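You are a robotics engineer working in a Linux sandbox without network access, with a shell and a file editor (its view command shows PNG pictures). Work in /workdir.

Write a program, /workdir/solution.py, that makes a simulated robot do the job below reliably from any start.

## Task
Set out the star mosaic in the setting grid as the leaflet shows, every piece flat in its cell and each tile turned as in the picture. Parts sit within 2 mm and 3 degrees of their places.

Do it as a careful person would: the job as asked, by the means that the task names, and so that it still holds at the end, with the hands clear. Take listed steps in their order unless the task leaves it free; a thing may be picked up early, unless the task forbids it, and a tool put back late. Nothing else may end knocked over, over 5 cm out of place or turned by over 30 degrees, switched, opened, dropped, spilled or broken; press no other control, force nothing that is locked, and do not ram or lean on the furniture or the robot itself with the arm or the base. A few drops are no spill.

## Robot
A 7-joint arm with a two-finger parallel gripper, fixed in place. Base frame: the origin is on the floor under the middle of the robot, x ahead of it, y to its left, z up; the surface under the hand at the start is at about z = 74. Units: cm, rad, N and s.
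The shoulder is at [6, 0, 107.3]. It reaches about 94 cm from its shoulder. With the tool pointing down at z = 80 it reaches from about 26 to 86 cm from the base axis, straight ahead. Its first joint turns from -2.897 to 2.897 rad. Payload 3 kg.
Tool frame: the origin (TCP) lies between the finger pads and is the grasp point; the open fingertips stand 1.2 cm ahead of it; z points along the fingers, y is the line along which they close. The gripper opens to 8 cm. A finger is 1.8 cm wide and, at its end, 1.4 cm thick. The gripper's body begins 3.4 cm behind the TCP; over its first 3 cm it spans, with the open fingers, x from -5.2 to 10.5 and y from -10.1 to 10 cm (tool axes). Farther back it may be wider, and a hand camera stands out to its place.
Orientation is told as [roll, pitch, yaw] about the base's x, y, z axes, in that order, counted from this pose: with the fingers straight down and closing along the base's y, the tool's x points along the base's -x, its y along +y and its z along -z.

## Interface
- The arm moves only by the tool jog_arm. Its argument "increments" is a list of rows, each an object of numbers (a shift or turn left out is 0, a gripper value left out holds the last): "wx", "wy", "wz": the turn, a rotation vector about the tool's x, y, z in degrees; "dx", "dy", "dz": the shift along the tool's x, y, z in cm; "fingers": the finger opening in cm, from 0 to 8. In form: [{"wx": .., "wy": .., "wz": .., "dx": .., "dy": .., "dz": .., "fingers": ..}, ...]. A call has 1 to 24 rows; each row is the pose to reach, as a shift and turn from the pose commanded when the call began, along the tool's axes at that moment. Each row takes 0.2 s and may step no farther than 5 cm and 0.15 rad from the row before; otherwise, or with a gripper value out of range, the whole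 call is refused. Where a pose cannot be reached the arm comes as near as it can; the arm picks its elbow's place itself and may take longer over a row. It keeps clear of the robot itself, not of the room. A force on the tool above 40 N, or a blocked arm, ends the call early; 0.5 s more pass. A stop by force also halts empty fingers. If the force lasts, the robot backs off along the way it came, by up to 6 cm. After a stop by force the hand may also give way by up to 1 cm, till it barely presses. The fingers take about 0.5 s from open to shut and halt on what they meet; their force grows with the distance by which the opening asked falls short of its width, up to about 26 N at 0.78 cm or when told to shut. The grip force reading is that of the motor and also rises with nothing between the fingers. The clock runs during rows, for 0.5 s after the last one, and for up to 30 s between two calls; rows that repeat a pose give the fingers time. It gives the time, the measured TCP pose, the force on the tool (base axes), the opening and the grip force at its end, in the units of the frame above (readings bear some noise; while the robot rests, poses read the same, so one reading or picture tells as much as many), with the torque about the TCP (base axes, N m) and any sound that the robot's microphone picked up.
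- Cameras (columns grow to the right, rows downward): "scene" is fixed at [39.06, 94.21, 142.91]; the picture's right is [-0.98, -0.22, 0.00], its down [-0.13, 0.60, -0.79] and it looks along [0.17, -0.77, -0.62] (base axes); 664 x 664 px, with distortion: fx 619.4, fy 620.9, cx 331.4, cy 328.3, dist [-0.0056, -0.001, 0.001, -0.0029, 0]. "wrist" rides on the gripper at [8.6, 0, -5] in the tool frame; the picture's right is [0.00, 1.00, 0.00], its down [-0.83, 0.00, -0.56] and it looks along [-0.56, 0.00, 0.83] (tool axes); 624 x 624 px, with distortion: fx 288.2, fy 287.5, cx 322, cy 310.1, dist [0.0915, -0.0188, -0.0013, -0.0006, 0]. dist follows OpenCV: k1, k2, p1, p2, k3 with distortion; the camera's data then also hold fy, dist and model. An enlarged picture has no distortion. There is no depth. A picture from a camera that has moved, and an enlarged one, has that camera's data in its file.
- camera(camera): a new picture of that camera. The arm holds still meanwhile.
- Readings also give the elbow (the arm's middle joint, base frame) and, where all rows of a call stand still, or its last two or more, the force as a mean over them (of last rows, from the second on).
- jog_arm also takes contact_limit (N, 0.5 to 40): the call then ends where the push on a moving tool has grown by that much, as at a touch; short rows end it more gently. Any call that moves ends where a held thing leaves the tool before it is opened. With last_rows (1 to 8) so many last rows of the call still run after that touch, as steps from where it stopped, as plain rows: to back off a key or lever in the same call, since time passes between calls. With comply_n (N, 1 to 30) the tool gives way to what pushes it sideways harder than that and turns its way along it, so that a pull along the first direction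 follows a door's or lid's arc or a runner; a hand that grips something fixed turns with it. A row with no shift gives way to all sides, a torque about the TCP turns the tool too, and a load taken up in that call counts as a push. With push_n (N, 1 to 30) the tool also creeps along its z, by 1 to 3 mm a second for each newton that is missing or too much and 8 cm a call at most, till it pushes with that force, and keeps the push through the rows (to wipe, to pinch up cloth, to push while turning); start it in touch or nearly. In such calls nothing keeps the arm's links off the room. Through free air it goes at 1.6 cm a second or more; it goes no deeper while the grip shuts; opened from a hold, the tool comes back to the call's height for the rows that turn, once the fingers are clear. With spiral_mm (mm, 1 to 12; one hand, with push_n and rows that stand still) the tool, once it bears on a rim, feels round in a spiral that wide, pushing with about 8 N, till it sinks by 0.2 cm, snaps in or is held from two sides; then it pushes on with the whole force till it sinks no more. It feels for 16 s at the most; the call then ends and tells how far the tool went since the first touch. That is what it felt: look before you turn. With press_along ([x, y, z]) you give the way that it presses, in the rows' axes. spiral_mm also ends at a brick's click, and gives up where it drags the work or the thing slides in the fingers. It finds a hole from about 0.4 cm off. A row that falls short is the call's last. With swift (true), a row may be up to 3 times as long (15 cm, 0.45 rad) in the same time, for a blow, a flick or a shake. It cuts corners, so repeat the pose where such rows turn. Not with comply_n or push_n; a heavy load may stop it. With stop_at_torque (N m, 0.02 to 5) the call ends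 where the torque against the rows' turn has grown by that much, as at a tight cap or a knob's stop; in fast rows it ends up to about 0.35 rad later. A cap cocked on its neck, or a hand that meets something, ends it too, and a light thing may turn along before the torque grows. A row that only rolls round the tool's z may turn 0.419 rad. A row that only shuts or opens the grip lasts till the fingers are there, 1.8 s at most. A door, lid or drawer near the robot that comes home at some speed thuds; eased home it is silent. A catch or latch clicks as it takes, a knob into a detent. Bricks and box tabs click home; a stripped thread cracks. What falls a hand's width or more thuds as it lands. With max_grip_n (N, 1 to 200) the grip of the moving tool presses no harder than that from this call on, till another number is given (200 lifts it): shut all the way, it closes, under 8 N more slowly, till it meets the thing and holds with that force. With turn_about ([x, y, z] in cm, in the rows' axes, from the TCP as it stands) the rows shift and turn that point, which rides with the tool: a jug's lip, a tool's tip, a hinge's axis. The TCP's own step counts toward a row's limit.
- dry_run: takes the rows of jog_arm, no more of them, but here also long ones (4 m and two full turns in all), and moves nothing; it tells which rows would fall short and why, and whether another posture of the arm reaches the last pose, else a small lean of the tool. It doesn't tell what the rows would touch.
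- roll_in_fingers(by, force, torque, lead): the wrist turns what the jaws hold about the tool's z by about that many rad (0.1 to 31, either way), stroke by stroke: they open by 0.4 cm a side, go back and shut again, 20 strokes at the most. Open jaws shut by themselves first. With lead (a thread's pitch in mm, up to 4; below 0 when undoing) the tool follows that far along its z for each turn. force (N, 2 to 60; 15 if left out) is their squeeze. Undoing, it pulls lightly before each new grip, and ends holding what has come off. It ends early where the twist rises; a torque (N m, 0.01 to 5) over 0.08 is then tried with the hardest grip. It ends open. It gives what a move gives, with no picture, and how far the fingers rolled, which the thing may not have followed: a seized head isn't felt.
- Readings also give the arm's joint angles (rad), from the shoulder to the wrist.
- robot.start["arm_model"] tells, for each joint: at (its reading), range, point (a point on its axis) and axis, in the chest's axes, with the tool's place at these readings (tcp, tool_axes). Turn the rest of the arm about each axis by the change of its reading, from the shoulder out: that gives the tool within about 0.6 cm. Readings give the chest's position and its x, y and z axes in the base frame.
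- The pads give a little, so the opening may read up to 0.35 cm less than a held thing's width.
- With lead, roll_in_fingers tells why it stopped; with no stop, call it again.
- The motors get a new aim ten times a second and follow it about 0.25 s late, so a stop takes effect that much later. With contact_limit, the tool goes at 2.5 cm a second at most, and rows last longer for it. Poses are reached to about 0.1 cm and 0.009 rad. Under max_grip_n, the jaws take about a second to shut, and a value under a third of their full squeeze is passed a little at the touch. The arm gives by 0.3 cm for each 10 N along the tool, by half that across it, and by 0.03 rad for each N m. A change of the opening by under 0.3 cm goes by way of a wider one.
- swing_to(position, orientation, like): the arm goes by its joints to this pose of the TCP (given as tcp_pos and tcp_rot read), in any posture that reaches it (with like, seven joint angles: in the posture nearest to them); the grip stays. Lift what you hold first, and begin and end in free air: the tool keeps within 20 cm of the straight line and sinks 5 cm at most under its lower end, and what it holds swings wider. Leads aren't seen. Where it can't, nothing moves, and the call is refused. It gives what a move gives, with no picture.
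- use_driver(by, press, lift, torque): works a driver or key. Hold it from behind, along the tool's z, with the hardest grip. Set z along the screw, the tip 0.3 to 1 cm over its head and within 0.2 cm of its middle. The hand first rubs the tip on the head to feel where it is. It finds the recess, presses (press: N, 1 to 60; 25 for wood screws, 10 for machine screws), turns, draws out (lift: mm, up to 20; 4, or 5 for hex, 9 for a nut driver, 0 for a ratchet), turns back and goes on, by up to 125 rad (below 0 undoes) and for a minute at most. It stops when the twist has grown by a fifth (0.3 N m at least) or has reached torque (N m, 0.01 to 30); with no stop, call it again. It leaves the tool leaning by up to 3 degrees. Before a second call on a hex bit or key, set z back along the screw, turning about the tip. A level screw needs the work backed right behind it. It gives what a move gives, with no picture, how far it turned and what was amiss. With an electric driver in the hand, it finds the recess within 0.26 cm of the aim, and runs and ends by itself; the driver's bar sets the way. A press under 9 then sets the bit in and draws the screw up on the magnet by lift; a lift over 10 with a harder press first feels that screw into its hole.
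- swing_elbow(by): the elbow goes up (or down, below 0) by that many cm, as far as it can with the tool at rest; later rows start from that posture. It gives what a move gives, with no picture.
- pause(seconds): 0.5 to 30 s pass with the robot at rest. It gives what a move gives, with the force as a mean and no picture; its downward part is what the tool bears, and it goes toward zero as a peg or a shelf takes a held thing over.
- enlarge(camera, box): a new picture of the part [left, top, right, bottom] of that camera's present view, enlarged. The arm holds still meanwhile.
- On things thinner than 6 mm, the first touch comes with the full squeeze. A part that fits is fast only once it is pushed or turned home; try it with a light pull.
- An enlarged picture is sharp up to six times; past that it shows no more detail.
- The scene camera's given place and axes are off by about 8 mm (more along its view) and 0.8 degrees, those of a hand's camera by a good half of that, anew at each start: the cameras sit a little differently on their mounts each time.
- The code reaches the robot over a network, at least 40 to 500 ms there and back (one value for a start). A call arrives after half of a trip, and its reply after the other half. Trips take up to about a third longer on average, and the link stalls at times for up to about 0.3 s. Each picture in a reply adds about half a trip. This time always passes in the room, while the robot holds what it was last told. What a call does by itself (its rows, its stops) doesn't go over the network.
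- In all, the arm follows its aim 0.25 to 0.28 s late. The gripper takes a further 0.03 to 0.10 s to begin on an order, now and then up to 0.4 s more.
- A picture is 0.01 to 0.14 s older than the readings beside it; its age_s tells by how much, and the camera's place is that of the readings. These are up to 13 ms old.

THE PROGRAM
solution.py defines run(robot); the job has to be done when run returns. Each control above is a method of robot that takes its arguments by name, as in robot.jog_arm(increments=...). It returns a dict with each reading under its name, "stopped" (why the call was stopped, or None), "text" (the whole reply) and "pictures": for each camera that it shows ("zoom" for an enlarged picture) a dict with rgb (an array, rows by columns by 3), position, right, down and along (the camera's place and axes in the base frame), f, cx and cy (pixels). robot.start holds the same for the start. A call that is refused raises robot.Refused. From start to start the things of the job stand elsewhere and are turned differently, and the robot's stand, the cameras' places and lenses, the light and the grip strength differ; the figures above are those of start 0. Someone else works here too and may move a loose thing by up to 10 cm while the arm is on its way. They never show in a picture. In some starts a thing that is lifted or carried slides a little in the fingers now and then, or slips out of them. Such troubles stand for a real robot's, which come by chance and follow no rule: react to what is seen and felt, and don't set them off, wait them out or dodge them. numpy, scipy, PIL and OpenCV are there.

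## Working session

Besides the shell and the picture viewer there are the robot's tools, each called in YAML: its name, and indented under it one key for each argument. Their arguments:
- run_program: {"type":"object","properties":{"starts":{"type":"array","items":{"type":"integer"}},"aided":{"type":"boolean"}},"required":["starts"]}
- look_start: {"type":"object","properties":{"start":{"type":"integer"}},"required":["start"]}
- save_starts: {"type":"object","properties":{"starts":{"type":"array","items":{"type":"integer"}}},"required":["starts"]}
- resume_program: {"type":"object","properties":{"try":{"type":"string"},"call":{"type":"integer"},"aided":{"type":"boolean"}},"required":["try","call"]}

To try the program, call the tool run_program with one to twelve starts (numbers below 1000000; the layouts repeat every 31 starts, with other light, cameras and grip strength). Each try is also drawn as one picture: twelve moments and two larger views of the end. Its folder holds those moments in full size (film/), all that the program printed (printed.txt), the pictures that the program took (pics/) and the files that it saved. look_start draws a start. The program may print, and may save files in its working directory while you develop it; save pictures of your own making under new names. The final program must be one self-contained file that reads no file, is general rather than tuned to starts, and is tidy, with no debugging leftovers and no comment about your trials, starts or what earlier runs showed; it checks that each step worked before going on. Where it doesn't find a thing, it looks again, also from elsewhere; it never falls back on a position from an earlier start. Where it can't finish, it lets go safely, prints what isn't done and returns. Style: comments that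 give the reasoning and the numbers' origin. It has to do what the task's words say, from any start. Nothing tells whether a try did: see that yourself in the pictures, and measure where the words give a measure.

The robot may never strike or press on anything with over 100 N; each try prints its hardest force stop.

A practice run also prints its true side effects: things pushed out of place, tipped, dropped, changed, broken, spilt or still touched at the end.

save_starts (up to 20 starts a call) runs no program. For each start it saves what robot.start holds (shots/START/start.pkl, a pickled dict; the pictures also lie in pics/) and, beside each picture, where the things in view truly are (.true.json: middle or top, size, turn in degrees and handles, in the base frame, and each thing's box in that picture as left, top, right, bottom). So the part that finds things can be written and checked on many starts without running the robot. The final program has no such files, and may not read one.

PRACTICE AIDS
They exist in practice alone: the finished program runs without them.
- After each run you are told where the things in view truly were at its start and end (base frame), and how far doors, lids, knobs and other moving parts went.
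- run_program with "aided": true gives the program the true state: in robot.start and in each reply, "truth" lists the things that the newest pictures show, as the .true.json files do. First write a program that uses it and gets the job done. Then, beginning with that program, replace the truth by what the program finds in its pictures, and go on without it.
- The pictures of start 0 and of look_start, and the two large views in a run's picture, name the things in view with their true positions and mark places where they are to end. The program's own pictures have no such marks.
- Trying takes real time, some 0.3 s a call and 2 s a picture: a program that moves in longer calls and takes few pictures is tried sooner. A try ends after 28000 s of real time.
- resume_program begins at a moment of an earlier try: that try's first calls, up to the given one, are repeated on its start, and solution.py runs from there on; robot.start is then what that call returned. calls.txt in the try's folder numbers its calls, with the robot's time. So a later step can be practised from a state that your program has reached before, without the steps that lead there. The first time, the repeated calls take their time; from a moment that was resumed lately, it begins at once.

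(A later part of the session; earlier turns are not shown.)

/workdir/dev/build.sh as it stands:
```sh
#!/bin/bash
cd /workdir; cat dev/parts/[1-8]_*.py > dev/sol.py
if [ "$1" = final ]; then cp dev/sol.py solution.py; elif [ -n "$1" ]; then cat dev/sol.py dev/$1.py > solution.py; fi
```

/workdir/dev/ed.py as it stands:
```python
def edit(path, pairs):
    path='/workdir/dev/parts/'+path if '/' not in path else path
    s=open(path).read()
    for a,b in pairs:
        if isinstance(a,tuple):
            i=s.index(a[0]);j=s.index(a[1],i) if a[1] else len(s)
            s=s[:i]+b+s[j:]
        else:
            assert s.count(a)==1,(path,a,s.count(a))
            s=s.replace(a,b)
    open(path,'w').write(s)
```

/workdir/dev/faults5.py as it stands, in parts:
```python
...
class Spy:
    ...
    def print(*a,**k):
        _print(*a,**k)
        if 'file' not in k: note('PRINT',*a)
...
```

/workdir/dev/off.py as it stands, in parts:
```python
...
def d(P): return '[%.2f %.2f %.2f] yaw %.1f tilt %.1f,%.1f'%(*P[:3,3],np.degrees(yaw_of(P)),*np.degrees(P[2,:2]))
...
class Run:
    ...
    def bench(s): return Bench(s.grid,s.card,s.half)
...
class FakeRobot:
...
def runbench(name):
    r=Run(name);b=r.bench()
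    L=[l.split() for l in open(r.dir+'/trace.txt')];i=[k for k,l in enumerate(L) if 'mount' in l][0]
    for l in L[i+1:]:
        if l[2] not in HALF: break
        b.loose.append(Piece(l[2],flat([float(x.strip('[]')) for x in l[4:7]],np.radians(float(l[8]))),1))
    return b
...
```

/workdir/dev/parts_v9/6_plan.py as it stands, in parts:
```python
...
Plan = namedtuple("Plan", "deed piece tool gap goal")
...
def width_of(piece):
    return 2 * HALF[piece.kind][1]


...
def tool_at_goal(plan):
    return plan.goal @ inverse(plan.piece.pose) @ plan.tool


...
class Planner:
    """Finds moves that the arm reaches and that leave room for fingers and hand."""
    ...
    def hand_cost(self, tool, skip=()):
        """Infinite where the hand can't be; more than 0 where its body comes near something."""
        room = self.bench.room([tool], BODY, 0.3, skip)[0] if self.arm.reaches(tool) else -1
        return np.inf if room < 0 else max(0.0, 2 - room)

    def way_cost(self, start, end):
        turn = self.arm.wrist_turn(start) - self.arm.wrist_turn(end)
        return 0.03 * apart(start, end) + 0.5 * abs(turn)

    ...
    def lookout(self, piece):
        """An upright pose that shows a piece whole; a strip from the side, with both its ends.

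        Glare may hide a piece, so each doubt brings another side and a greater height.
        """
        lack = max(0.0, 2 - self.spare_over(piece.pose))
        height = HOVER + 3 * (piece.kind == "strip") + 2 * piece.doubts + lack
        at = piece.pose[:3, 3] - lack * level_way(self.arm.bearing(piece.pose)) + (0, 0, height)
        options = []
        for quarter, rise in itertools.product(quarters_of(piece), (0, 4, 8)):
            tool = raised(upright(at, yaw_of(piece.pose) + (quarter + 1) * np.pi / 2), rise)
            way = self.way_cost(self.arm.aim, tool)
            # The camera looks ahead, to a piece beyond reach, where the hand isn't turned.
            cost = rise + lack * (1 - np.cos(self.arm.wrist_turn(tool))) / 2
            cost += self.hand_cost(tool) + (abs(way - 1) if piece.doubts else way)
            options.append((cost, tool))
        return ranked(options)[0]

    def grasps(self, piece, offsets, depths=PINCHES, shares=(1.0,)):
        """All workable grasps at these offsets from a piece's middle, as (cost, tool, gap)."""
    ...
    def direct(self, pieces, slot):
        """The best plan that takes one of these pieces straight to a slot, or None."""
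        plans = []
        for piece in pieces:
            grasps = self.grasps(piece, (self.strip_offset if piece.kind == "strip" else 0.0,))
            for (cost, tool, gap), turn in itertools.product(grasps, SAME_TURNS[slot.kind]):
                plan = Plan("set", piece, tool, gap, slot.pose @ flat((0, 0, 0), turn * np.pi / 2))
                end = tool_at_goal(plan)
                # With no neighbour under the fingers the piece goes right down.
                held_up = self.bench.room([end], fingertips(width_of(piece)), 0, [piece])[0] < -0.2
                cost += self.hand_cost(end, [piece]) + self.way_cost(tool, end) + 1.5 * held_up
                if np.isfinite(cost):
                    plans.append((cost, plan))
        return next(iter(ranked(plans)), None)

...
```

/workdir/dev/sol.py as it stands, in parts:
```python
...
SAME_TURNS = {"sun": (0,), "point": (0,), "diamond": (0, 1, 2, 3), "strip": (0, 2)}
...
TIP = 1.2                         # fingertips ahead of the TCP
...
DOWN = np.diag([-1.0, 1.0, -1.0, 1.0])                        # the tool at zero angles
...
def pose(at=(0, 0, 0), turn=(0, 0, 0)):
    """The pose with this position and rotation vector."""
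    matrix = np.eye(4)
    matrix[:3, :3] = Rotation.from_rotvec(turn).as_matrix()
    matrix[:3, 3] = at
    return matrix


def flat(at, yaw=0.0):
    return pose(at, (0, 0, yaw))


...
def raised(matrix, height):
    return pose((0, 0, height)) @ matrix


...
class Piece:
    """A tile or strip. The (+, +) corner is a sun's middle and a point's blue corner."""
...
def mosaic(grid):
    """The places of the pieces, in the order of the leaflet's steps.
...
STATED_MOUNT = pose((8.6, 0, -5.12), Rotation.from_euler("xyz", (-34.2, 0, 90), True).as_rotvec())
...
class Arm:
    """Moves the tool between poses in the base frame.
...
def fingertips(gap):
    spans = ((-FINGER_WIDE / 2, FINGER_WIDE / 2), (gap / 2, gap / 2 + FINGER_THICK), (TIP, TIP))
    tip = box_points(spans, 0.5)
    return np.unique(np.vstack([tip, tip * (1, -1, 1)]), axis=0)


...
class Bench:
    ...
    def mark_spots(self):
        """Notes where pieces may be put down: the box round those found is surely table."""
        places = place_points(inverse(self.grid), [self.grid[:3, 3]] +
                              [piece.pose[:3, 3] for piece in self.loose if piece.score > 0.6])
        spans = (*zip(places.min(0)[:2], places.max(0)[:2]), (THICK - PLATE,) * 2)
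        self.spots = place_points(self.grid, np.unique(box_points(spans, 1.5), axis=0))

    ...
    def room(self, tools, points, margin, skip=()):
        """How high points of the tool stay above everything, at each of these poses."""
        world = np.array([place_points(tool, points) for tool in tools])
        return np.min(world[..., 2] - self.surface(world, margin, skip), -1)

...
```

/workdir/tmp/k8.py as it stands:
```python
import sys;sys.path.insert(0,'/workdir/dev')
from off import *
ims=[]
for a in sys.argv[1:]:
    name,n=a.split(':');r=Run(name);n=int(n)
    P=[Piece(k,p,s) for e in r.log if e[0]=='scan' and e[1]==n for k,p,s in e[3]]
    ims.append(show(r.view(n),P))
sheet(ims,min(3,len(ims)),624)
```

```bash
cd /workdir; grep -h " mount " runs/02[2-7]*/trace.txt | sed 's/.*grid/grid/' | cut -c1-150 | awk '{print}' | sort | uniq | awk '{print $2,$3,$6, $10,$11,$14,$17}' | tr -d '[' | awk '{dx=$4-$1;dy=$5-$2;a=$3*3.14159/180; printf "%.2f %.1f yaw %.1f half %s\n", dx*cos(a)+dy*sin(a), -dx*sin(a)+dy*cos(a), $6-$3,$7}' | sort -n | head -70; cat dev/parts/1_base.py | head -75
```

```text
18.22 2.1 yaw -0.8 half 21.4
18.40 2.2 yaw -0.8 half 21.5
18.42 2.2 yaw -0.8 half 21.5
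18.43 2.2 yaw -0.8 half 21.5
18.44 2.2 yaw -0.8 half 21.5
18.67 3.9 yaw -2.1 half 21.4
18.72 3.8 yaw -2.0 half 21.4
18.73 3.8 yaw -2.0 half 21.5
18.75 2.0 yaw 1.8 half 21.5
18.80 2.1 yaw 1.6 half 21.4
18.81 2.1 yaw 1.5 half 21.4
18.81 2.1 yaw 1.7 half 21.4
18.93 3.3 yaw 0.0 half 21.4
18.94 3.2 yaw 0.0 half 21.4
18.96 2.8 yaw 1.4 half 21.4
19.01 2.7 yaw 1.3 half 21.4
19.01 3.3 yaw -0.5 half 21.5
19.05 0.5 yaw -1.1 half 21.5
19.07 0.5 yaw -1.1 half 21.5
19.13 0.5 yaw -0.9 half 21.3
19.13 0.9 yaw 1.5 half 21.4
19.44 0.8 yaw 1.5 half 21.3
20.08 1.3 yaw -0.8 half 21.5
20.09 1.2 yaw -0.8 half 21.4
20.21 3.9 yaw -3.4 half 21.5
20.24 3.9 yaw -3.3 half 21.5
20.27 -0.6 yaw -5.0 half 21.1
20.30 -0.7 yaw -5.1 half 21.2
20.30 3.9 yaw -3.4 half 21.5
20.31 -0.7 yaw -5.2 half 21.1
20.33 -0.8 yaw -5.2 half 21.3
20.36 3.4 yaw -1.4 half 21.4
20.46 3.4 yaw -1.6 half 21.4
20.68 0.3 yaw 2.5 half 21.5
20.71 -2.5 yaw 5.2 half 21.4
20.74 0.3 yaw 2.6 half 21.4
20.77 0.3 yaw 2.5 half 21.4
20.85 -2.5 yaw 5.2 half 21.4
20.93 -0.7 yaw 0.0 half 21.4
20.93 -0.8 yaw 0.0 half 21.4
20.93 -0.8 yaw 0.0 half 21.5
20.93 -2.6 yaw 5.3 half 21.5
20.98 -3.1 yaw 5.3 half 20.8
21.50 -0.3 yaw -3.2 half 21.4
21.57 -0.3 yaw -3.3 half 21.4
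21.58 2.5 yaw -5.1 half 20.9
21.63 -1.2 yaw -3.0 half 21.4
21.68 -1.2 yaw -3.1 half 21.4
21.79 2.3 yaw -5.1 half 21.3
21.80 2.0 yaw -5.1 half 21.4
22.06 1.1 yaw 3.9 half 21.5
22.11 0.9 yaw 3.0 half 21.4
22.11 0.9 yaw 3.0 half 21.4
22.11 1.0 yaw 3.8 half 21.4
22.15 1.1 yaw 3.8 half 21.5
22.19 0.9 yaw 3.0 half 21.4
22.20 0.8 yaw 3.0 half 21.4
22.22 -1.1 yaw 0.4 half 21.5
22.27 -1.2 yaw 0.0 half 21.5
22.28 -1.2 yaw 0.1 half 21.5
"""Sets out the star mosaic in the setting grid, step by step as the leaflet shows.

The hand camera is first calibrated on the grid's four screws and the grid's height is
felt. Each piece is then looked at from close by, pinched by its top few millimetres (so
that the fingertips stay above the pieces already set), measured in the hand, lowered into
its cell, let go, and checked by sight and by touch. Pieces that the upright hand cannot
reach or grip are first slid or carried to a free spot. Units are cm, rad and N; poses are
4 x 4 matrices.
"""
import itertools
from collections import namedtuple

import cv2
import numpy as np
from scipy import fft, ndimage
from scipy.optimize import least_squares, linprog
from scipy.spatial.transform import Rotation

# The pieces and the grid, measured in enlarged pictures and by touch. A piece's frame
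# lies in the middle of its top face, the grid's frame in the middle of its cells' floor.
THICK = 1.0
ROUNDING = 0.12                   # the radius of a piece's edges
HALF = {"sun": (2.4, 2.4), "point": (2.4, 2.4), "diamond": (2.4, 2.4), "strip": (10.2, 0.9)}
COUNTS = {"sun": 4, "point": 8, "diamond": 4, "strip": 4}
SAME_TURNS = {"sun": (0,), "point": (0,), "diamond": (0, 1, 2, 3), "strip": (0, 2)}
SUN_DISC, SUN_RING = 3.47, 3.87   # radii about the tile's (+, +) corner
DIAMOND = 1.07                    # half the red diamond's diagonal
PITCH = 5.2                       # from rib to rib
RIM = 11.5                        # from the grid's middle to its screws and strip channels
GRID_HALF = 13.1
PLATE = 0.8                       # the cells' floor above the table
RIB = 0.5                         # wedge-shaped, so a cell catches a piece 0.17 off
SCREW = 0.58                      # the screw heads above the cells' floor

# The leaflet: an A3 card that leans back by 30 degrees on a stand.
CARD_HEIGHT, CARD_LEAN = 26.5, np.radians(30)
BOX_DEPTH, BOX_HEIGHT = 11.0, 7.0   # the stock boxes' room, behind the card's foot
TABLE = 74.0                        # as the robot's description gives it; felt exactly later

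# The hand (tool axes): the fingers from the robot's description, the rest from pictures.
TIP = 1.2                         # fingertips ahead of the TCP
FINGER_WIDE, FINGER_THICK = 1.8, 1.4
HAND_BOXES = (((-2.2, 2.2), (-10.3, 10.3), (-9.5, -3.4)),     # the fingers' rail
              ((-5.3, 3.2), (-3.0, 3.0), (-10.0, -5.0)),      # its middle
              ((3.2, 10.5), (-2.5, 2.5), (-9.0, -4.0)),       # camera
              ((-7.5, 4.5), (-7.5, 7.5), (-15.0, -11.0)))     # wrist
DOWN = np.diag([-1.0, 1.0, -1.0, 1.0])                        # the tool at zero angles


class Setback(Exception):
    """A step that didn't work and may be tried anew."""


class Trouble(Exception):
    """Something that keeps the job from going on."""


# ---------------------------------------------------------------- geometry

def pose(at=(0, 0, 0), turn=(0, 0, 0)):
    """The pose with this position and rotation vector."""
    matrix = np.eye(4)
    matrix[:3, :3] = Rotation.from_rotvec(turn).as_matrix()
    matrix[:3, 3] = at
    return matrix


def flat(at, yaw=0.0):
    return pose(at, (0, 0, yaw))


def levelled(matrix):
    return flat(matrix[:3, 3], yaw_of(matrix))
```

```bash
cd /workdir; cat dev/parts/2_view.py | sed -n '1,229p' | grep -n "def \|^[A-Z]"; sed -n '/^def find_card/,$p' dev/parts/2_view.py; cat dev/parts/4_arm.py; cat dev/off.py
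```

```text
3:def camera_pose(picture):
9:STATED_MOUNT = pose((8.6, 0, -5.12), Rotation.from_euler("xyz", (-34.2, 0, 90), True).as_rotvec())
15:    def __init__(self, picture, gap=None):
23:    def correct(self, mount, balance):
31:    def project(self, points, camera=None):
43:    def hide(self, points):
50:    def hide_hand(self, gap):
60:    def sample(self, pixels, image=None):
73:    def __init__(self, view, frame, half, scale):
87:    def point(self, index):
91:    def stencil(self, radius, yaw):
98:def correlator(image, radius):
103:    def correlate(template):
111:def unit_sum(weights):
117:def find_grid(view, frame, half, yaws):
146:def screw_points(grid):
150:def find_screw(view, point, radius):
167:def sight_screws(views, grids, radius):
174:def calibrate(views, sights, grid, floor=None):
181:    def unpack(x):
184:    def pixel_errors(x):
190:    def residuals(x):
204:def find_card(view, table):
def find_card(view, table):
    """The middle of the leaflet's foot (x pointing behind it) and half its width, or None.

    table is the grid's frame at the table's height; the card stands beyond the grid.
    """
    # The map begins 2 beyond the grid, whose rim is nearly as pale as the card.
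    top = Map(view, table @ pose((GRID_HALF + 11, 0, 0)), (9, 36), 6.0)
    white = top.seen & (abs(top.warm) < 0.16) & (top.light > 1.15 * np.median(top.light[:8]))
    # Tiles are narrower than 8 cm, so only the card's blank lower margin holds such a line.
    white = cv2.morphologyEx(white.astype(np.uint8), cv2.MORPH_OPEN,
                             np.ones((2, int(8 * top.scale) | 1), np.uint8))
    columns = np.flatnonzero(white.any(0))
    if len(columns) < 30 * top.scale:
        return None
    rows = white[:, columns].argmax(0).astype(float)
    middle = abs(columns - np.median(columns)) < 15 * top.scale
    line = least_squares(lambda k: k[0] * columns[middle] + k[1] - rows[middle],
                         (0.0, np.median(rows)), loss="cauchy").x
    foot = columns[abs(np.polyval(line, columns) - rows) < 0.7 * top.scale]
    ends = top.point([(np.polyval(line, c), c) for c in (foot.min(), foot.max())])
    along = ends[1] - ends[0]
    if not 41 < np.linalg.norm(along) < 46:   # A3 is 42 wide; less means that an end is hidden
        return None
    return flat(ends.mean(0), np.arctan2(-along[0], along[1])), np.linalg.norm(along) / 2


# ---------------------------------------------------------------- the arm

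# The last joint lets the upright hand turn this far from the arm's own direction.
YAW_RANGE = (-1.8, 3.4)
SLIDE = 13   # the longest slide: it has to fit into one call


def tool_pose(reply):
    return pose(reply["tcp_pos"], Rotation.from_euler("xyz", reply["tcp_rot"]).as_rotvec()) @ DOWN


def upright(at, yaw):
    return flat(at, yaw) @ DOWN


class Arm:
    """Moves the tool between poses in the base frame.

    Rows count from the commanded pose, which no reading gives, so it is kept in aim.
    """

    def __init__(self, robot):
        self.robot = robot
        self.read(robot.start)
        self.aim = self.tool
        self.shoulder = np.add(robot.start["chest position"], robot.start["arm_model"]["point"][1])

    def read(self, reply):
        self.tool, self.gap = tool_pose(reply), reply["finger_gap"]
        self.joints = np.array(reply["joint angles"])

    def bearing(self, where):
        return np.arctan2(*(where[:2, 3] - self.shoulder[:2])[::-1])

    def wrist_turn(self, tool):
        """The tool's yaw from the arm's direction, counted so that it never crosses the stop."""
        middle = np.mean(YAW_RANGE)
        return middle + wrap(yaw_of(tool @ DOWN) - self.bearing(tool) - middle)

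    def spare_reach(self, tool):
        """How much farther the arm could stretch, from the lengths in its model.

        The sixth joint lies 20.7 behind the TCP and 8.8 to the side, at most 71.4 from
        the shoulder.
        """
        way = tool[:3, 3] - self.shoulder
        along = way @ tool[:3, 2]
        return 71.4 - np.hypot(along - 20.7, np.sqrt(way @ way - along ** 2) - 8.8)

    def reaches(self, tool):
        return self.spare_reach(tool) > 0.3 and YAW_RANGE[0] < self.wrist_turn(tool) < YAW_RANGE[1]

    def glide(self, start, end, step, turn=0.14, eased=True):
        """The poses of a straight move in steps up to these; yaw and lean change apart."""
        def parts(tool):
            yaw = self.bearing(tool) + self.wrist_turn(tool)
            return np.r_[tool[:3, 3], turn_of(tool @ DOWN @ flat((0, 0, 0), -yaw)), yaw]

        first, change = parts(start), parts(end) - parts(start)
        steps = max(np.linalg.norm(change[:3]) / step,
                    (np.linalg.norm(change[3:6]) + abs(change[6])) / turn, 0.1)
        # The eased move is 1.5 times as fast as its mean at its fastest.
        shares = np.linspace(0, 1, int(np.ceil(steps * (1.5 if eased else 1))) + 1)[1:]
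        if eased:
            shares = shares ** 2 * (3 - 2 * shares)
        return [pose(x[:3], x[3:6]) @ upright((0, 0, 0), x[6])
                for x in first + shares[:, None] * change]

    def rows(self, poses):
        names = ("dx", "dy", "dz", "wx", "wy", "wz")
        return [dict(zip(names, np.r_[offset[:3, 3], np.degrees(turn_of(offset))].tolist()))
                for offset in inverse(self.aim) @ np.array(poses)]

    def can_pass(self, stations):
        """Whether the robot itself finds the way through these poses within reach."""
        for turn in (0.5, 0.8, 1.2, 2.0):
            poses = [p for start, end in zip([self.aim] + stations, stations)
                     for p in self.glide(start, end, 30 * turn, turn, eased=False)]
            if len(poses) <= 24:
                break
        try:
            return "would fall short" not in self.robot.dry_run(increments=self.rows(poses))
        except self.robot.Refused:
            return False

    def follow(self, poses, fingers=None, **options):
        """Runs through poses. Returns whether a touch ended that, under a contact limit."""
        for first in range(0, len(poses), 24):
            part = poses[first:first + 24]
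            rows = self.rows(part)
            if fingers is not None:
                rows[0]["fingers"] = float(np.clip(fingers, 0, 8))
            try:
                reply = self.robot.jog_arm(increments=rows, **options)
            except self.robot.Refused as refusal:
                raise Setback(f"a move was refused: {refusal}")
            self.read(reply)
            stopped = reply["stopped"]
            if stopped and "row's line" in stopped:
                way = part[-1][:3, 3] - self.aim[:3, 3]
                share = (self.tool[:3, 3] - self.aim[:3, 3]) @ way / (way @ way + 1e-9)
                self.aim = part_way(self.aim, part[-1], np.clip(share, -0.5, 1.5))
                return True
            if stopped or "out of reach" in reply["text"]:
                self.aim = self.tool
                raise Setback(stopped or "a pose was out of reach")
            self.aim = part[-1]
        return False

    def move(self, target, step=2.0, fingers=None):
        self.follow(self.glide(self.aim, target, step), fingers)

    def feel(self, target, limit=3.0):
        """Creeps to a pose, or till it touches; 0.1 a row keeps the overshoot to a few newtons."""
        return self.follow(self.glide(self.aim, target, 0.1, eased=False), contact_limit=limit)

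    def drag(self, shift):
        """Shifts the fingertips sideways while they bear down with 4 N on what they touch."""
        poses = self.glide(self.aim, pose(shift) @ self.aim, SLIDE / 21.5, eased=False)
        self.follow([self.aim] * 2 + poses, push_n=4, press_along=(-self.aim[2, :3]).tolist())
        self.aim = self.tool

    def set_fingers(self, gap):
        self.follow([self.aim] * 2, gap)

    def take_bearings(self):
        """Draws aim towards the reading, in free air. Every stop leaves it a little unsure.

        Friction alone holds the tool up to 0.3 off its aim, so less is only partly believed.
        """
        far = np.linalg.norm((self.tool - self.aim)[:3, 3]) > 0.35
        self.aim = part_way(self.aim, self.tool, 0.9 if far else 0.25)

    def is_twisted(self):
        """Whether the elbow has gone far to a side, or the forearm has rolled over."""
        return abs(self.joints[2]) > 1.0 or abs(self.joints[4]) > 1.5

    def unwind(self, target):
        """Swings the empty hand to an upright pose, in the arm's plain elbow-up posture."""
        like = np.array([self.bearing(target), 0.2, 0, 2.1, 0, 0.8, -self.wrist_turn(target)])
        try:
            self.read(self.robot.swing_to(position=target[:3, 3].tolist(), like=like.tolist(),
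                                          orientation=[0.0, 0.0, float(yaw_of(target @ DOWN))]))
        except self.robot.Refused as refusal:
            raise Setback(f"a swing was refused: {refusal}")
        self.aim = self.tool


import sys,glob,pickle,time,json;sys.path.insert(0,'/workdir/dev')
import lib,sol
from sol import *
np.set_printoptions(precision=3,suppress=True,linewidth=200)
def d(P): return '[%.2f %.2f %.2f] yaw %.1f tilt %.1f,%.1f'%(*P[:3,3],np.degrees(yaw_of(P)),*np.degrees(P[2,:2]))
def tpieces(tr):
    th=tr['things'] if isinstance(tr,dict) else tr
    out=[]
    for t in th:
        k=t['name'].split()[0].replace('border','strip')
        if k in HALF:
            p=Piece(k,flat(np.add(t['centre'],(0,0,.5)),np.radians(t['yaw'])+np.pi));p.tilt=t.get('tilt',0);out.append(p)
    return out
class Run:
    def __init__(s,name):
        s.dir=glob.glob(f'/workdir/runs/{name}*')[0]
        s.log=pickle.load(open(s.dir+'/log.pkl','rb'))
        s.files=sorted(glob.glob(s.dir+'/pics/*.png'),key=lambda f:(int(f.split('/')[-1].split('_')[0]),f))[2:]
        s.gap={e[1]:e[2] for e in s.log if e[0]=='look'}
        cams=[e for e in s.log if e[0]=='call' and e[1]=='camera']
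        s.truth={i+1:tpieces(e[3].get('truth') or []) for i,e in enumerate(cams)}
        su=[e for e in s.log if e[0]=='setup']
        if su: _,s.mount,s.balance,s.grid,s.card,s.half=su[0]
    def recal(s):
        views=[s.view(n) for n in range(2,9)]
        for rad in (0.5,0.35):
            sights=[(v,k,p) for v,view in enumerate(views) for k,pt in enumerate(screw_points(s.grid)) if (p:=find_screw(view,pt,rad)) is not None]
            s.mount,s.grid,e=calibrate(views,sights,s.grid,s.grid[2,3])
            views=[s.view(n) for n in range(2,9)]
        return e
    def bench(s): return Bench(s.grid,s.card,s.half)
    def view(s,n):
        v=View(lib.load(s.files[n-1]),s.gap.get(n));v.correct(s.mount,s.balance);v.hide(s.bench().card_points());return v
def show(v,pieces=()):
    im=np.clip(v.rgb,0,255).astype(np.uint8).copy();im[v.clear==0]//=2
    for q in pieces:
        pts=edges(q.kind,(inverse(q.pose)@v.camera)[:3,3])[0]
        for p in v.project(place_points(q.pose,pts)): cv2.circle(im,(int(p[0]*8),int(p[1]*8)),6,(0,255,0),-1,16,3)
    return im
def sheet(ims,cols=3,size=624,name='/workdir/tmp/a.png'):
    ims=[cv2.resize(i,(size,size),interpolation=cv2.INTER_AREA) for i in ims]
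    while len(ims)%cols: ims.append(ims[0]*0)
    lib.save(name,np.vstack([np.hstack(ims[k:k+cols]) for k in range(0,len(ims),cols)]))
class FakeRobot:
    class Refused(Exception): pass
    def __init__(s): s.start=pickle.load(open('/workdir/shots/0/start.pkl','rb'))
    def dry_run(s,**k): return {'text':'ok'}
def plot(b,arm,extra=(),pts=(),title=''):
    S=6;im=np.full((75*S,110*S,3),235,np.uint8)
    px=lambda P:np.int32(np.c_[(65-np.asarray(P)[:,1])*S,(105-np.asarray(P)[:,0])*S])
    def quad(P,a,c): return place_points(P,[(a,c,0),(-a,c,0),(-a,-c,0),(a,-c,0)])
    cv2.fillPoly(im,[px(quad(b.grid,13.1,13.1))],(170,170,170))
    cv2.fillPoly(im,[px(quad(b.card@pose((6.5,0,0)),6.5,b.card_half))],(255,255,255))
    col={'sun':(230,160,0),'point':(40,60,200),'diamond':(200,60,40),'strip':(0,0,0)}
    for p in b.loose+list(b.seated.values()): cv2.fillPoly(im,[px(quad(p.pose,*HALF[p.kind]))],col[p.kind])
    for p in extra: cv2.polylines(im,[px(quad(p.pose,*HALF[p.kind]))],True,(0,160,0),2)
    for r in (84.6,):
        a=np.linspace(-1,1,50);cv2.polylines(im,[px(np.c_[r*np.cos(a),r*np.sin(a)])],False,(255,0,255),1)
    for P in pts:
        for q in px(P): cv2.circle(im,tuple(map(int,q)),1,(0,130,130),-1)
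    cv2.putText(im,title,(5,20),0,0.6,(0,0,0),1)
    return im
def layout(n):
    tr=distinct([p for f in glob.glob(f'/workdir/shots/{n}/pics/*.true.json') for p in tpieces(json.load(open(f)))])
    b=Bench(flat((68.2,10.05,74.8)),flat((87.2,10.5,74.0)),21.4);b.loose=tr
    for p in tr:p.score=1
    return b
def runbench(name):
    r=Run(name);b=r.bench()
    L=[l.split() for l in open(r.dir+'/trace.txt')];i=[k for k,l in enumerate(L) if 'mount' in l][0]
    for l in L[i+1:]:
        if l[2] not in HALF: break
        b.loose.append(Piece(l[2],flat([float(x.strip('[]')) for x in l[4:7]],np.radians(float(l[8]))),1))
    return b
def tile(ims,cols,name='/workdir/tmp/a.png'):
    while len(ims)%cols: ims.append(ims[0]*0)
    lib.save(name,np.vstack([np.hstack(ims[k:k+cols]) for k in range(0,len(ims),cols)]))
```

```bash
cd /workdir; cat > /tmp/e.py <<'EOF'
import sys;sys.path.insert(0,'/workdir/dev')
from ed import edit
edit('6_plan.py',[('''            grasps = self.grasps(piece, (self.strip_offset if piece.kind == "strip" else 0.0,))
            for (cost, tool, gap), turn in itertools.product(grasps, SAME_TURNS[slot.kind]):
                plan = Plan("set", piece, tool, gap, slot.pose @ flat((0, 0, 0), turn * np.pi / 2))
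                end = tool_at_goal(plan)
                # With no neighbour under the fingers the piece goes right down.
                held_up = self.bench.room([end], fingertips(width_of(piece)), 0, [piece])[0] < -0.2
                cost += self.hand_cost(end, [piece]) + self.way_cost(tool, end) + 1.5 * held_up
                if np.isfinite(cost):
                    plans.append((cost, plan))
''','''            grasps = self.grasps(piece, (self.strip_offset if piece.kind == "strip" else 0.0,))
            for (cost, tool, gap), (goal, lean) in itertools.product(grasps, goals):
                plan = Plan("set", piece, tool, gap, goal)
                end = tool_at_goal(plan)
                # With no neighbour under the fingers the piece goes right down.
                held_up = -min(0, *self.bench.room([end], fingertips(width_of(piece)), 0, [piece]))
                cost += self.hand_cost(raised(end, held_up), [piece]) + self.way_cost(tool, end)
                if np.isfinite(cost):
                    plans.append((cost + 1.5 * (held_up > 0.2) + 40 * abs(lean), plan))
'''),
('''or None."""
        plans = []
        for piece in pieces:
            grasps =''','''or None."""
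        # Over the far channel the hand may have to lean away from the leaflet: 0.05 gains 0.5 cm.
        goals = [(slot.pose @ flat((0, 0, 0), turn * np.pi / 2) @ pose(turn=(lean, 0, 0)), lean)
                 for turn in SAME_TURNS[slot.kind]
                 for lean in ((0, -0.05, 0.05, -0.1, 0.1) if slot.kind == "strip" else (0,))]
        plans = []
        for piece in pieces:
            grasps ='''),
('''            cost += self.hand_cost(tool) + (abs(way - 1) if piece.doubts else way)
            options.append((cost, tool))
''','''            cost += self.hand_cost(tool) + (abs(way - 1) if piece.doubts else way)
            # From here the hand may have to come straight down to feel the piece.
            options.append((cost + 3 * np.isinf(self.hand_cost(raised(tool, TIP - height - rise))),
                            tool))
''')])
EOF
python /tmp/e.py; dev/build.sh; cat > tmp/t163.py <<'EOF'
import sys;sys.path.insert(0,'/workdir/dev')
from off import *
for sh in (0.3,0,-0.2,-0.5,-1,-1.4):
    b=runbench('027_start163');b.card=pose((sh,0,0))@b.card;b.mark_spots()
    slots=mosaic(b.grid)
    b.loose=[Piece('strip',flat((65,-22,75.02),3.0),1)]
    for s in slots[:16]: b.seated[s.name]=Piece(s.kind,s.pose)
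    arm=Arm(FakeRobot());pl=Planner(arm,b,STATED_MOUNT)
    t=time.time();p=pl.direct(b.loose,slots[16]);print(sh,p and (d(p.goal),d(p.tool@DOWN)),time.time()-t, d(pl.lookout(Piece('strip',slots[16].pose))@DOWN))
EOF
python tmp/t163.py; awk '/===== step 6, strip 1/{p=1} p' runs/027_start160/trace.txt | grep -v "cannot pass" | cut -c1-200 | head -70
```

```text
0.3 ('[79.65 10.06 75.82] yaw -90.0 tilt 0.0,0.0', '[63.52 -21.79 75.62] yaw -8.1 tilt 0.0,0.0') 0.04634213447570801 [79.65 10.06 84.32] yaw -0.0 tilt 0.0,0.0
0 ('[79.65 10.06 75.82] yaw -90.0 tilt 0.0,0.0', '[63.52 -21.79 75.62] yaw -8.1 tilt 0.0,0.0') 0.044538259506225586 [79.65 10.06 84.32] yaw -0.0 tilt 0.0,0.0
-0.2 ('[79.65 10.06 75.82] yaw -90.0 tilt 0.0,2.9', '[63.52 -21.79 75.62] yaw -8.1 tilt 0.0,0.0') 0.04708147048950195 [79.65 10.06 84.32] yaw -0.0 tilt 0.0,0.0
-0.5 ('[79.65 10.06 75.82] yaw -90.0 tilt 0.0,2.9', '[63.52 -21.79 75.62] yaw -8.1 tilt 0.0,0.0') 0.04630160331726074 [79.65 10.06 84.32] yaw -0.0 tilt 0.0,0.0
-1 ('[79.65 10.06 75.82] yaw -90.0 tilt 0.0,5.7', '[63.52 -21.79 75.62] yaw -8.1 tilt 0.0,0.0') 0.04822874069213867 [79.65 10.06 84.32] yaw -0.0 tilt 0.0,0.0
-1.4 None 0.04779195785522461 [79.65 10.06 84.32] yaw -0.0 tilt 0.0,0.0
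1388.6 p133 ===== step 6, strip 1
1392.0 p134 scan 4 st0.77@64,-26,75.0
1397.3 p134 plan set strip 0.77 [63.96 -26.06 75.04] yaw 10.1 tilt -0.0,-0.0 | grasp [61.87 -26.44 75.64] yaw 10.1 tilt -0.0,-0.0 gap 3.0 
1397.3 p134        TRUE err [0.06 0.14 0.04] yaw 10.0 tilt 0
1402.1 p134 covered? False
1409.9 p134 picked gap 1.73 held [1.91 0.00 -0.65] yaw -0.0 tilt -0.0,-0.0
1409.9 p134 FAULT 10 [71.02 -9.94 78.14] yaw 45.1 tilt -0.0,0.0
1415.4 p134 PRINT step 6, strip 1: injected slip
1415.4 p134 RECOVER 0
1421.3 p135 scan 4 st1.00@69,-14,75.0
1425.8 p136 scan 4 st1.00@69,-14,75.0
1430.9 p136 plan set strip 1.00 [69.21 -14.29 75.04] yaw 35.6 tilt -0.0,0.0 | grasp [67.48 -15.53 75.64] yaw 35.6 tilt -0.0,0.0 gap 3.0 
1430.9 p136        TRUE err [0.11 0.11 0.04] yaw 36.0 tilt 0
1438.7 p136 picked gap 1.7 held [2.14 0.00 -0.64] yaw -0.0 tilt -0.0,0.0
1438.7 p136 FAULT 6 [73.60 -4.17 78.14] yaw 57.7 tilt -0.0,0.0
1443.5 p136 PRINT step 6, strip 1: injected slip
1443.5 p136 RECOVER 1.5
1447.8 p137 scan 5 st0.83@73,-7,75.5 st0.63@69,-1,76.3
1453.0 p138 scan 5 st0.86@72,-9,75.8 st0.64@67,-1,76.4
1460.7 p139 scan 5 st0.96@72,-8,75.8 st0.72@67,-2,76.6
1467.9 p140 scan 5 st0.89@73,-8,75.7 st0.71@69,-1,76.5
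1476.8 p140 plan carry strip 0.71 [68.64 -1.34 76.47] yaw -2.2 tilt 3.4,0.1 | grasp [71.67 -1.46 77.26] yaw 177.8 tilt -3.4,-0.1 gap 3.0 | goal [56.27 -8.05 75.04] yaw -2.2 tilt -0.0,0.0
1476.8 p140        TRUE err [-3.16  7.16  0.77] yaw 46.0 tilt 5
1476.8 p140 covered? False
1484.5 p140 PRINT step 6, strip 1: the fingers did not close on the piece's width
1484.5 p140 RECOVER -1.3
1499.7 p141 scan 5 
1511.5 p142 scan 5 st0.71@69,-2,77.1 st0.68@71,-9,76.1
1520.2 p142 plan carry strip 0.71 [68.51 -1.70 77.09] yaw -1.8 tilt 3.7,8.0 | grasp [68.47 -1.78 77.68] yaw -1.8 tilt 3.7,8.0 gap 3.0 | goal [54.81 -6.57 75.04] yaw -1.8 tilt -0.0,0.0
1520.2 p142        TRUE err [-3.29  6.8   1.39] yaw 46.0 tilt 5
1520.2 p142 covered? False
1527.5 p142 PRINT step 6, strip 1: the fingers did not close on the piece's width
1527.5 p142 RECOVER 0
1531.9 p143 scan 5 
1540.2 p144 scan 4 st0.64@71,-8,77.0
1545.6 p145 scan 4 st0.85@72,-9,75.8
1552.0 p145 plan set strip 0.85 [71.84 -8.56 75.79] yaw 45.8 tilt 4.0,3.7 | grasp [70.36 -10.13 76.24] yaw 45.8 tilt 4.0,3.7 gap 3.0 
1552.0 p145        TRUE err [ 0.04 -0.06  0.09] yaw 46.0 tilt 5
1559.9 p145 picked gap 1.71 held [2.20 0.00 -0.55] yaw -0.0 tilt 0.0,-0.0
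1562.7 p145 PRINT step 6, strip 1: stopped in row 11: the held thing left the tool; the commanded pose is now the measured one
1562.7 p145 RECOVER 1.5
1566.8 p146 scan 3 
1572.1 p147 scan 3 st0.81@59,-35,75.0
1577.4 p147 plan set strip 0.81 [58.56 -34.59 75.04] yaw 165.5 tilt -0.0,0.0 | grasp [56.51 -34.05 75.64] yaw -14.5 tilt 0.0,-0.0 gap 3.0 
1577.4 p147        TRUE err [-15.74 -30.59  -1.16] yaw 52.0 tilt 8
1585.2 p147 picked gap 1.72 held [2.01 0.00 -0.63] yaw -180.0 tilt -0.0,0.0
1592.9 p148 held [1.99 0.01 -0.63] yaw -179.9 tilt -0.0,0.0 fits 0.99 0.99 1
1596.1 p148   down True [0.14 0.03 1.55] yaw 0.0 tilt 0.7,-0.1 lag [ 0.04 -0.13  0.  ]
1597.0 p149 held [1.98 0.03 -0.63] yaw -179.7 tilt -0.0,0.0 fits 0.87 0.87 1
1599.7 p149   down True [-0.02 0.04 1.55] yaw 0.3 tilt 0.3,0.1 lag [ 0.07 -0.07  0.  ]
1600.6 p150 held [1.97 0.04 -0.63] yaw -179.6 tilt -0.0,0.0 fits 0.86 0.86 1
1603.6 p150   down True [0.05 0.01 1.49] yaw -0.1 tilt 0.4,-0.0 lag [ 0.06 -0.1   0.  ]
1604.5 p151 held [1.96 0.04 -0.63] yaw -179.6 tilt 0.0,0.0 fits 0.83 0.83 1
1607.4 p151   down True [0.02 0.04 1.43] yaw -0.0 tilt 0.5,-0.1 lag [ 0.08 -0.08  0.  ]
1608.3 p151 PRINT step 6, strip 1: the piece does not go down into its cell
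1608.3 p151 RECOVER -1.3
1621.5 p151   down True [3.52 -29.28 -0.79] yaw -0.0 tilt -0.2,0.0 lag [ 0.01 -0.16 -0.  ]
1634.5 p152 scan 4 
1640.4 p153 inspect 0.82 [-0.02 0.04 -0.00] yaw -0.3 tilt -0.0,0.0
1640.4 p153        TRUE err [ 4.96 14.16 -0.36] yaw 53.0 tilt 8
1647.8 p153 proud None
1647.8 p153 PRINT step 6, strip 1: the piece is not felt at its cell
1647.8 p153 RECOVER 0
1652.3 p154 scan 4 st0.69@80,12,76.0
1656.4 p155 scan 4 
1667.9 p156 scan 3 
1672.4 p157 scan 3 st0.84@50,7,75.0
1677.7 p157 plan set strip 0.84 [50.39 6.50 75.04] yaw -90.3 tilt 0.0,0.0 | grasp [50.39 4.38 75.64] yaw 89.7 tilt -0.0,-0.0 gap 3.0 
1677.7 p157        TRUE err [-24.31  10.6   -1.16] yaw 53.0 tilt 8
1685.6 p157 picked gap 1.73 held [2.15 0.00 -0.62] yaw -180.0 tilt 0.0,0.0
```

```bash
cd /workdir; awk '/p157 picked/{p=1} p' runs/027_start160/trace.txt | grep -v "cannot pass\|down True\|held\|TRUE" | cut -c1-120 | head -60 | tr '\n' '|' | cut -c1-3000; python tmp/k8.py 027_start160:146 027_start160:154 027_start160:155 027_start160:140 027_start160:141 027_start160:143
```

```text
1706.3 p161 PRINT step 6, strip 1: the piece does not go down into its cell|1706.3 p161 RECOVER 1.5|1727.3 p162 scan 4 |1734.2 p163 inspect 0.69 [-0.01 0.03 0.00] yaw -0.3 tilt -0.0,0.0|1742.0 p163 proud None|1742.0 p163 PRINT step 6, strip 1: the piece is not felt at its cell|1742.0 p163 RECOVER -1.3|1748.8 p164 scan 3 |1753.6 p165 scan 3 st1.00@50,7,75.0|1758.6 p165 plan set strip 1.00 [50.50 6.69 75.04] yaw -90.2 tilt 0.0,-0.0 | grasp [50.49 4.57 75.64] yaw 89.8 tilt -0.0|1786.9 p169 PRINT step 6, strip 1: the piece does not go down into its cell|1786.9 p169 RECOVER 0|1808.9 p170 scan 4 st0.76@80,10,75.8|1813.3 p171 inspect 0.80 [-0.13 0.03 0.00] yaw 0.2 tilt -0.0,-0.0|1820.6 p171 proud None|1820.6 p171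 PRINT step 6, strip 1: the piece is not felt at its cell|1820.6 p171 RECOVER 1.5|1828.3 p172 scan 4 |1834.5 p173 scan 3 |1839.1 p174 scan 3 st1.00@51,7,75.0|1844.1 p174 plan set strip 1.00 [50.50 6.71 75.04] yaw -90.4 tilt 0.0,-0.0 | grasp [50.49 4.59 75.64] yaw 89.6 tilt -0.0|1855.0 p174 RECOVER -1.3|1865.4 p175 scan 3 st0.70@66,-1,76.1|1877.1 p176 scan 3 st0.99@76,47,75.0 st0.80@75,55,75.0|1882.3 p176 plan slide strip 0.99 [76.36 47.40 75.04] yaw 8.5 tilt 0.0,-0.0 | grasp [74.59 47.90 76.87] yaw 102.7 tilt 8|1895.2 p177 scan 3 st0.93@67,46,75.0|1900.7 p177 plan set strip 0.93 [67.42 46.07 75.04] yaw 8.5 tilt 0.0,-0.0 | grasp [65.32 45.76 75.64] yaw 8.5 tilt 0.0,-|1909.5 p177 RECOVER 0|1914.5 p178 scan 3 st1.00@75,55,75.0 st0.96@68,46,75.0|1918.5 p179 scan 3 st0.58@68,46,75.0|1925.0 p179 plan set strip 0.58 [67.60 46.15 75.04] yaw 9.5 tilt 0.0,-0.0 | grasp [65.51 45.80 75.64] yaw 9.5 tilt 0.0,-|1929.8 p179 covered? False|1947.8 p180   down False [0.05 0.03 0.61] yaw -0.1 tilt 0.4,-0.1 lag [ 0.04 -0.05  0.3 ]|1955.5 p181 inspect 0.59 [-0.03 0.05 0.26] yaw -0.3 tilt 0.1,-0.0|1960.5 p181 proud 0.910|1960.5 p181 NUDGE from [-0.46 -0.18 0.90] yaw 0.5 tilt -0.3,-0.0|1976.1 p182 inspect 0.46 [1.33 -0.04 0.24] yaw 0.1 tilt 0.2,-0.0|1981.5 p182 proud 0.810|1981.5 p182 LIFT OFF strip [79.74 11.41 76.65] yaw 90.2 tilt 0.2,-0.0|2015.3 p183 inspect 0.81 [1.52 0.07 0.53] yaw 1.2 tilt 1.5,0.0|2023.5 p183 proud None|2023.5 p183 PRINT step 6, strip 1: the piece is not felt at its cell|2023.5 p183 RECOVER 1.5|2031.3 p184 scan 4 |2038.0 p185 inspect 0.83 [-0.01 0.04 0.00] yaw -0.3 tilt -0.0,0.0|2045.7 p185 proud None|2045.7 p185 PRINT step 6, strip 1: the piece is not felt at its cell|2045.7 p185 PRINT Not done (Trouble('step 6, strip 1 did not succeed')): step 6, strip 1; step 6, strip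 2; step 6, strip|
```

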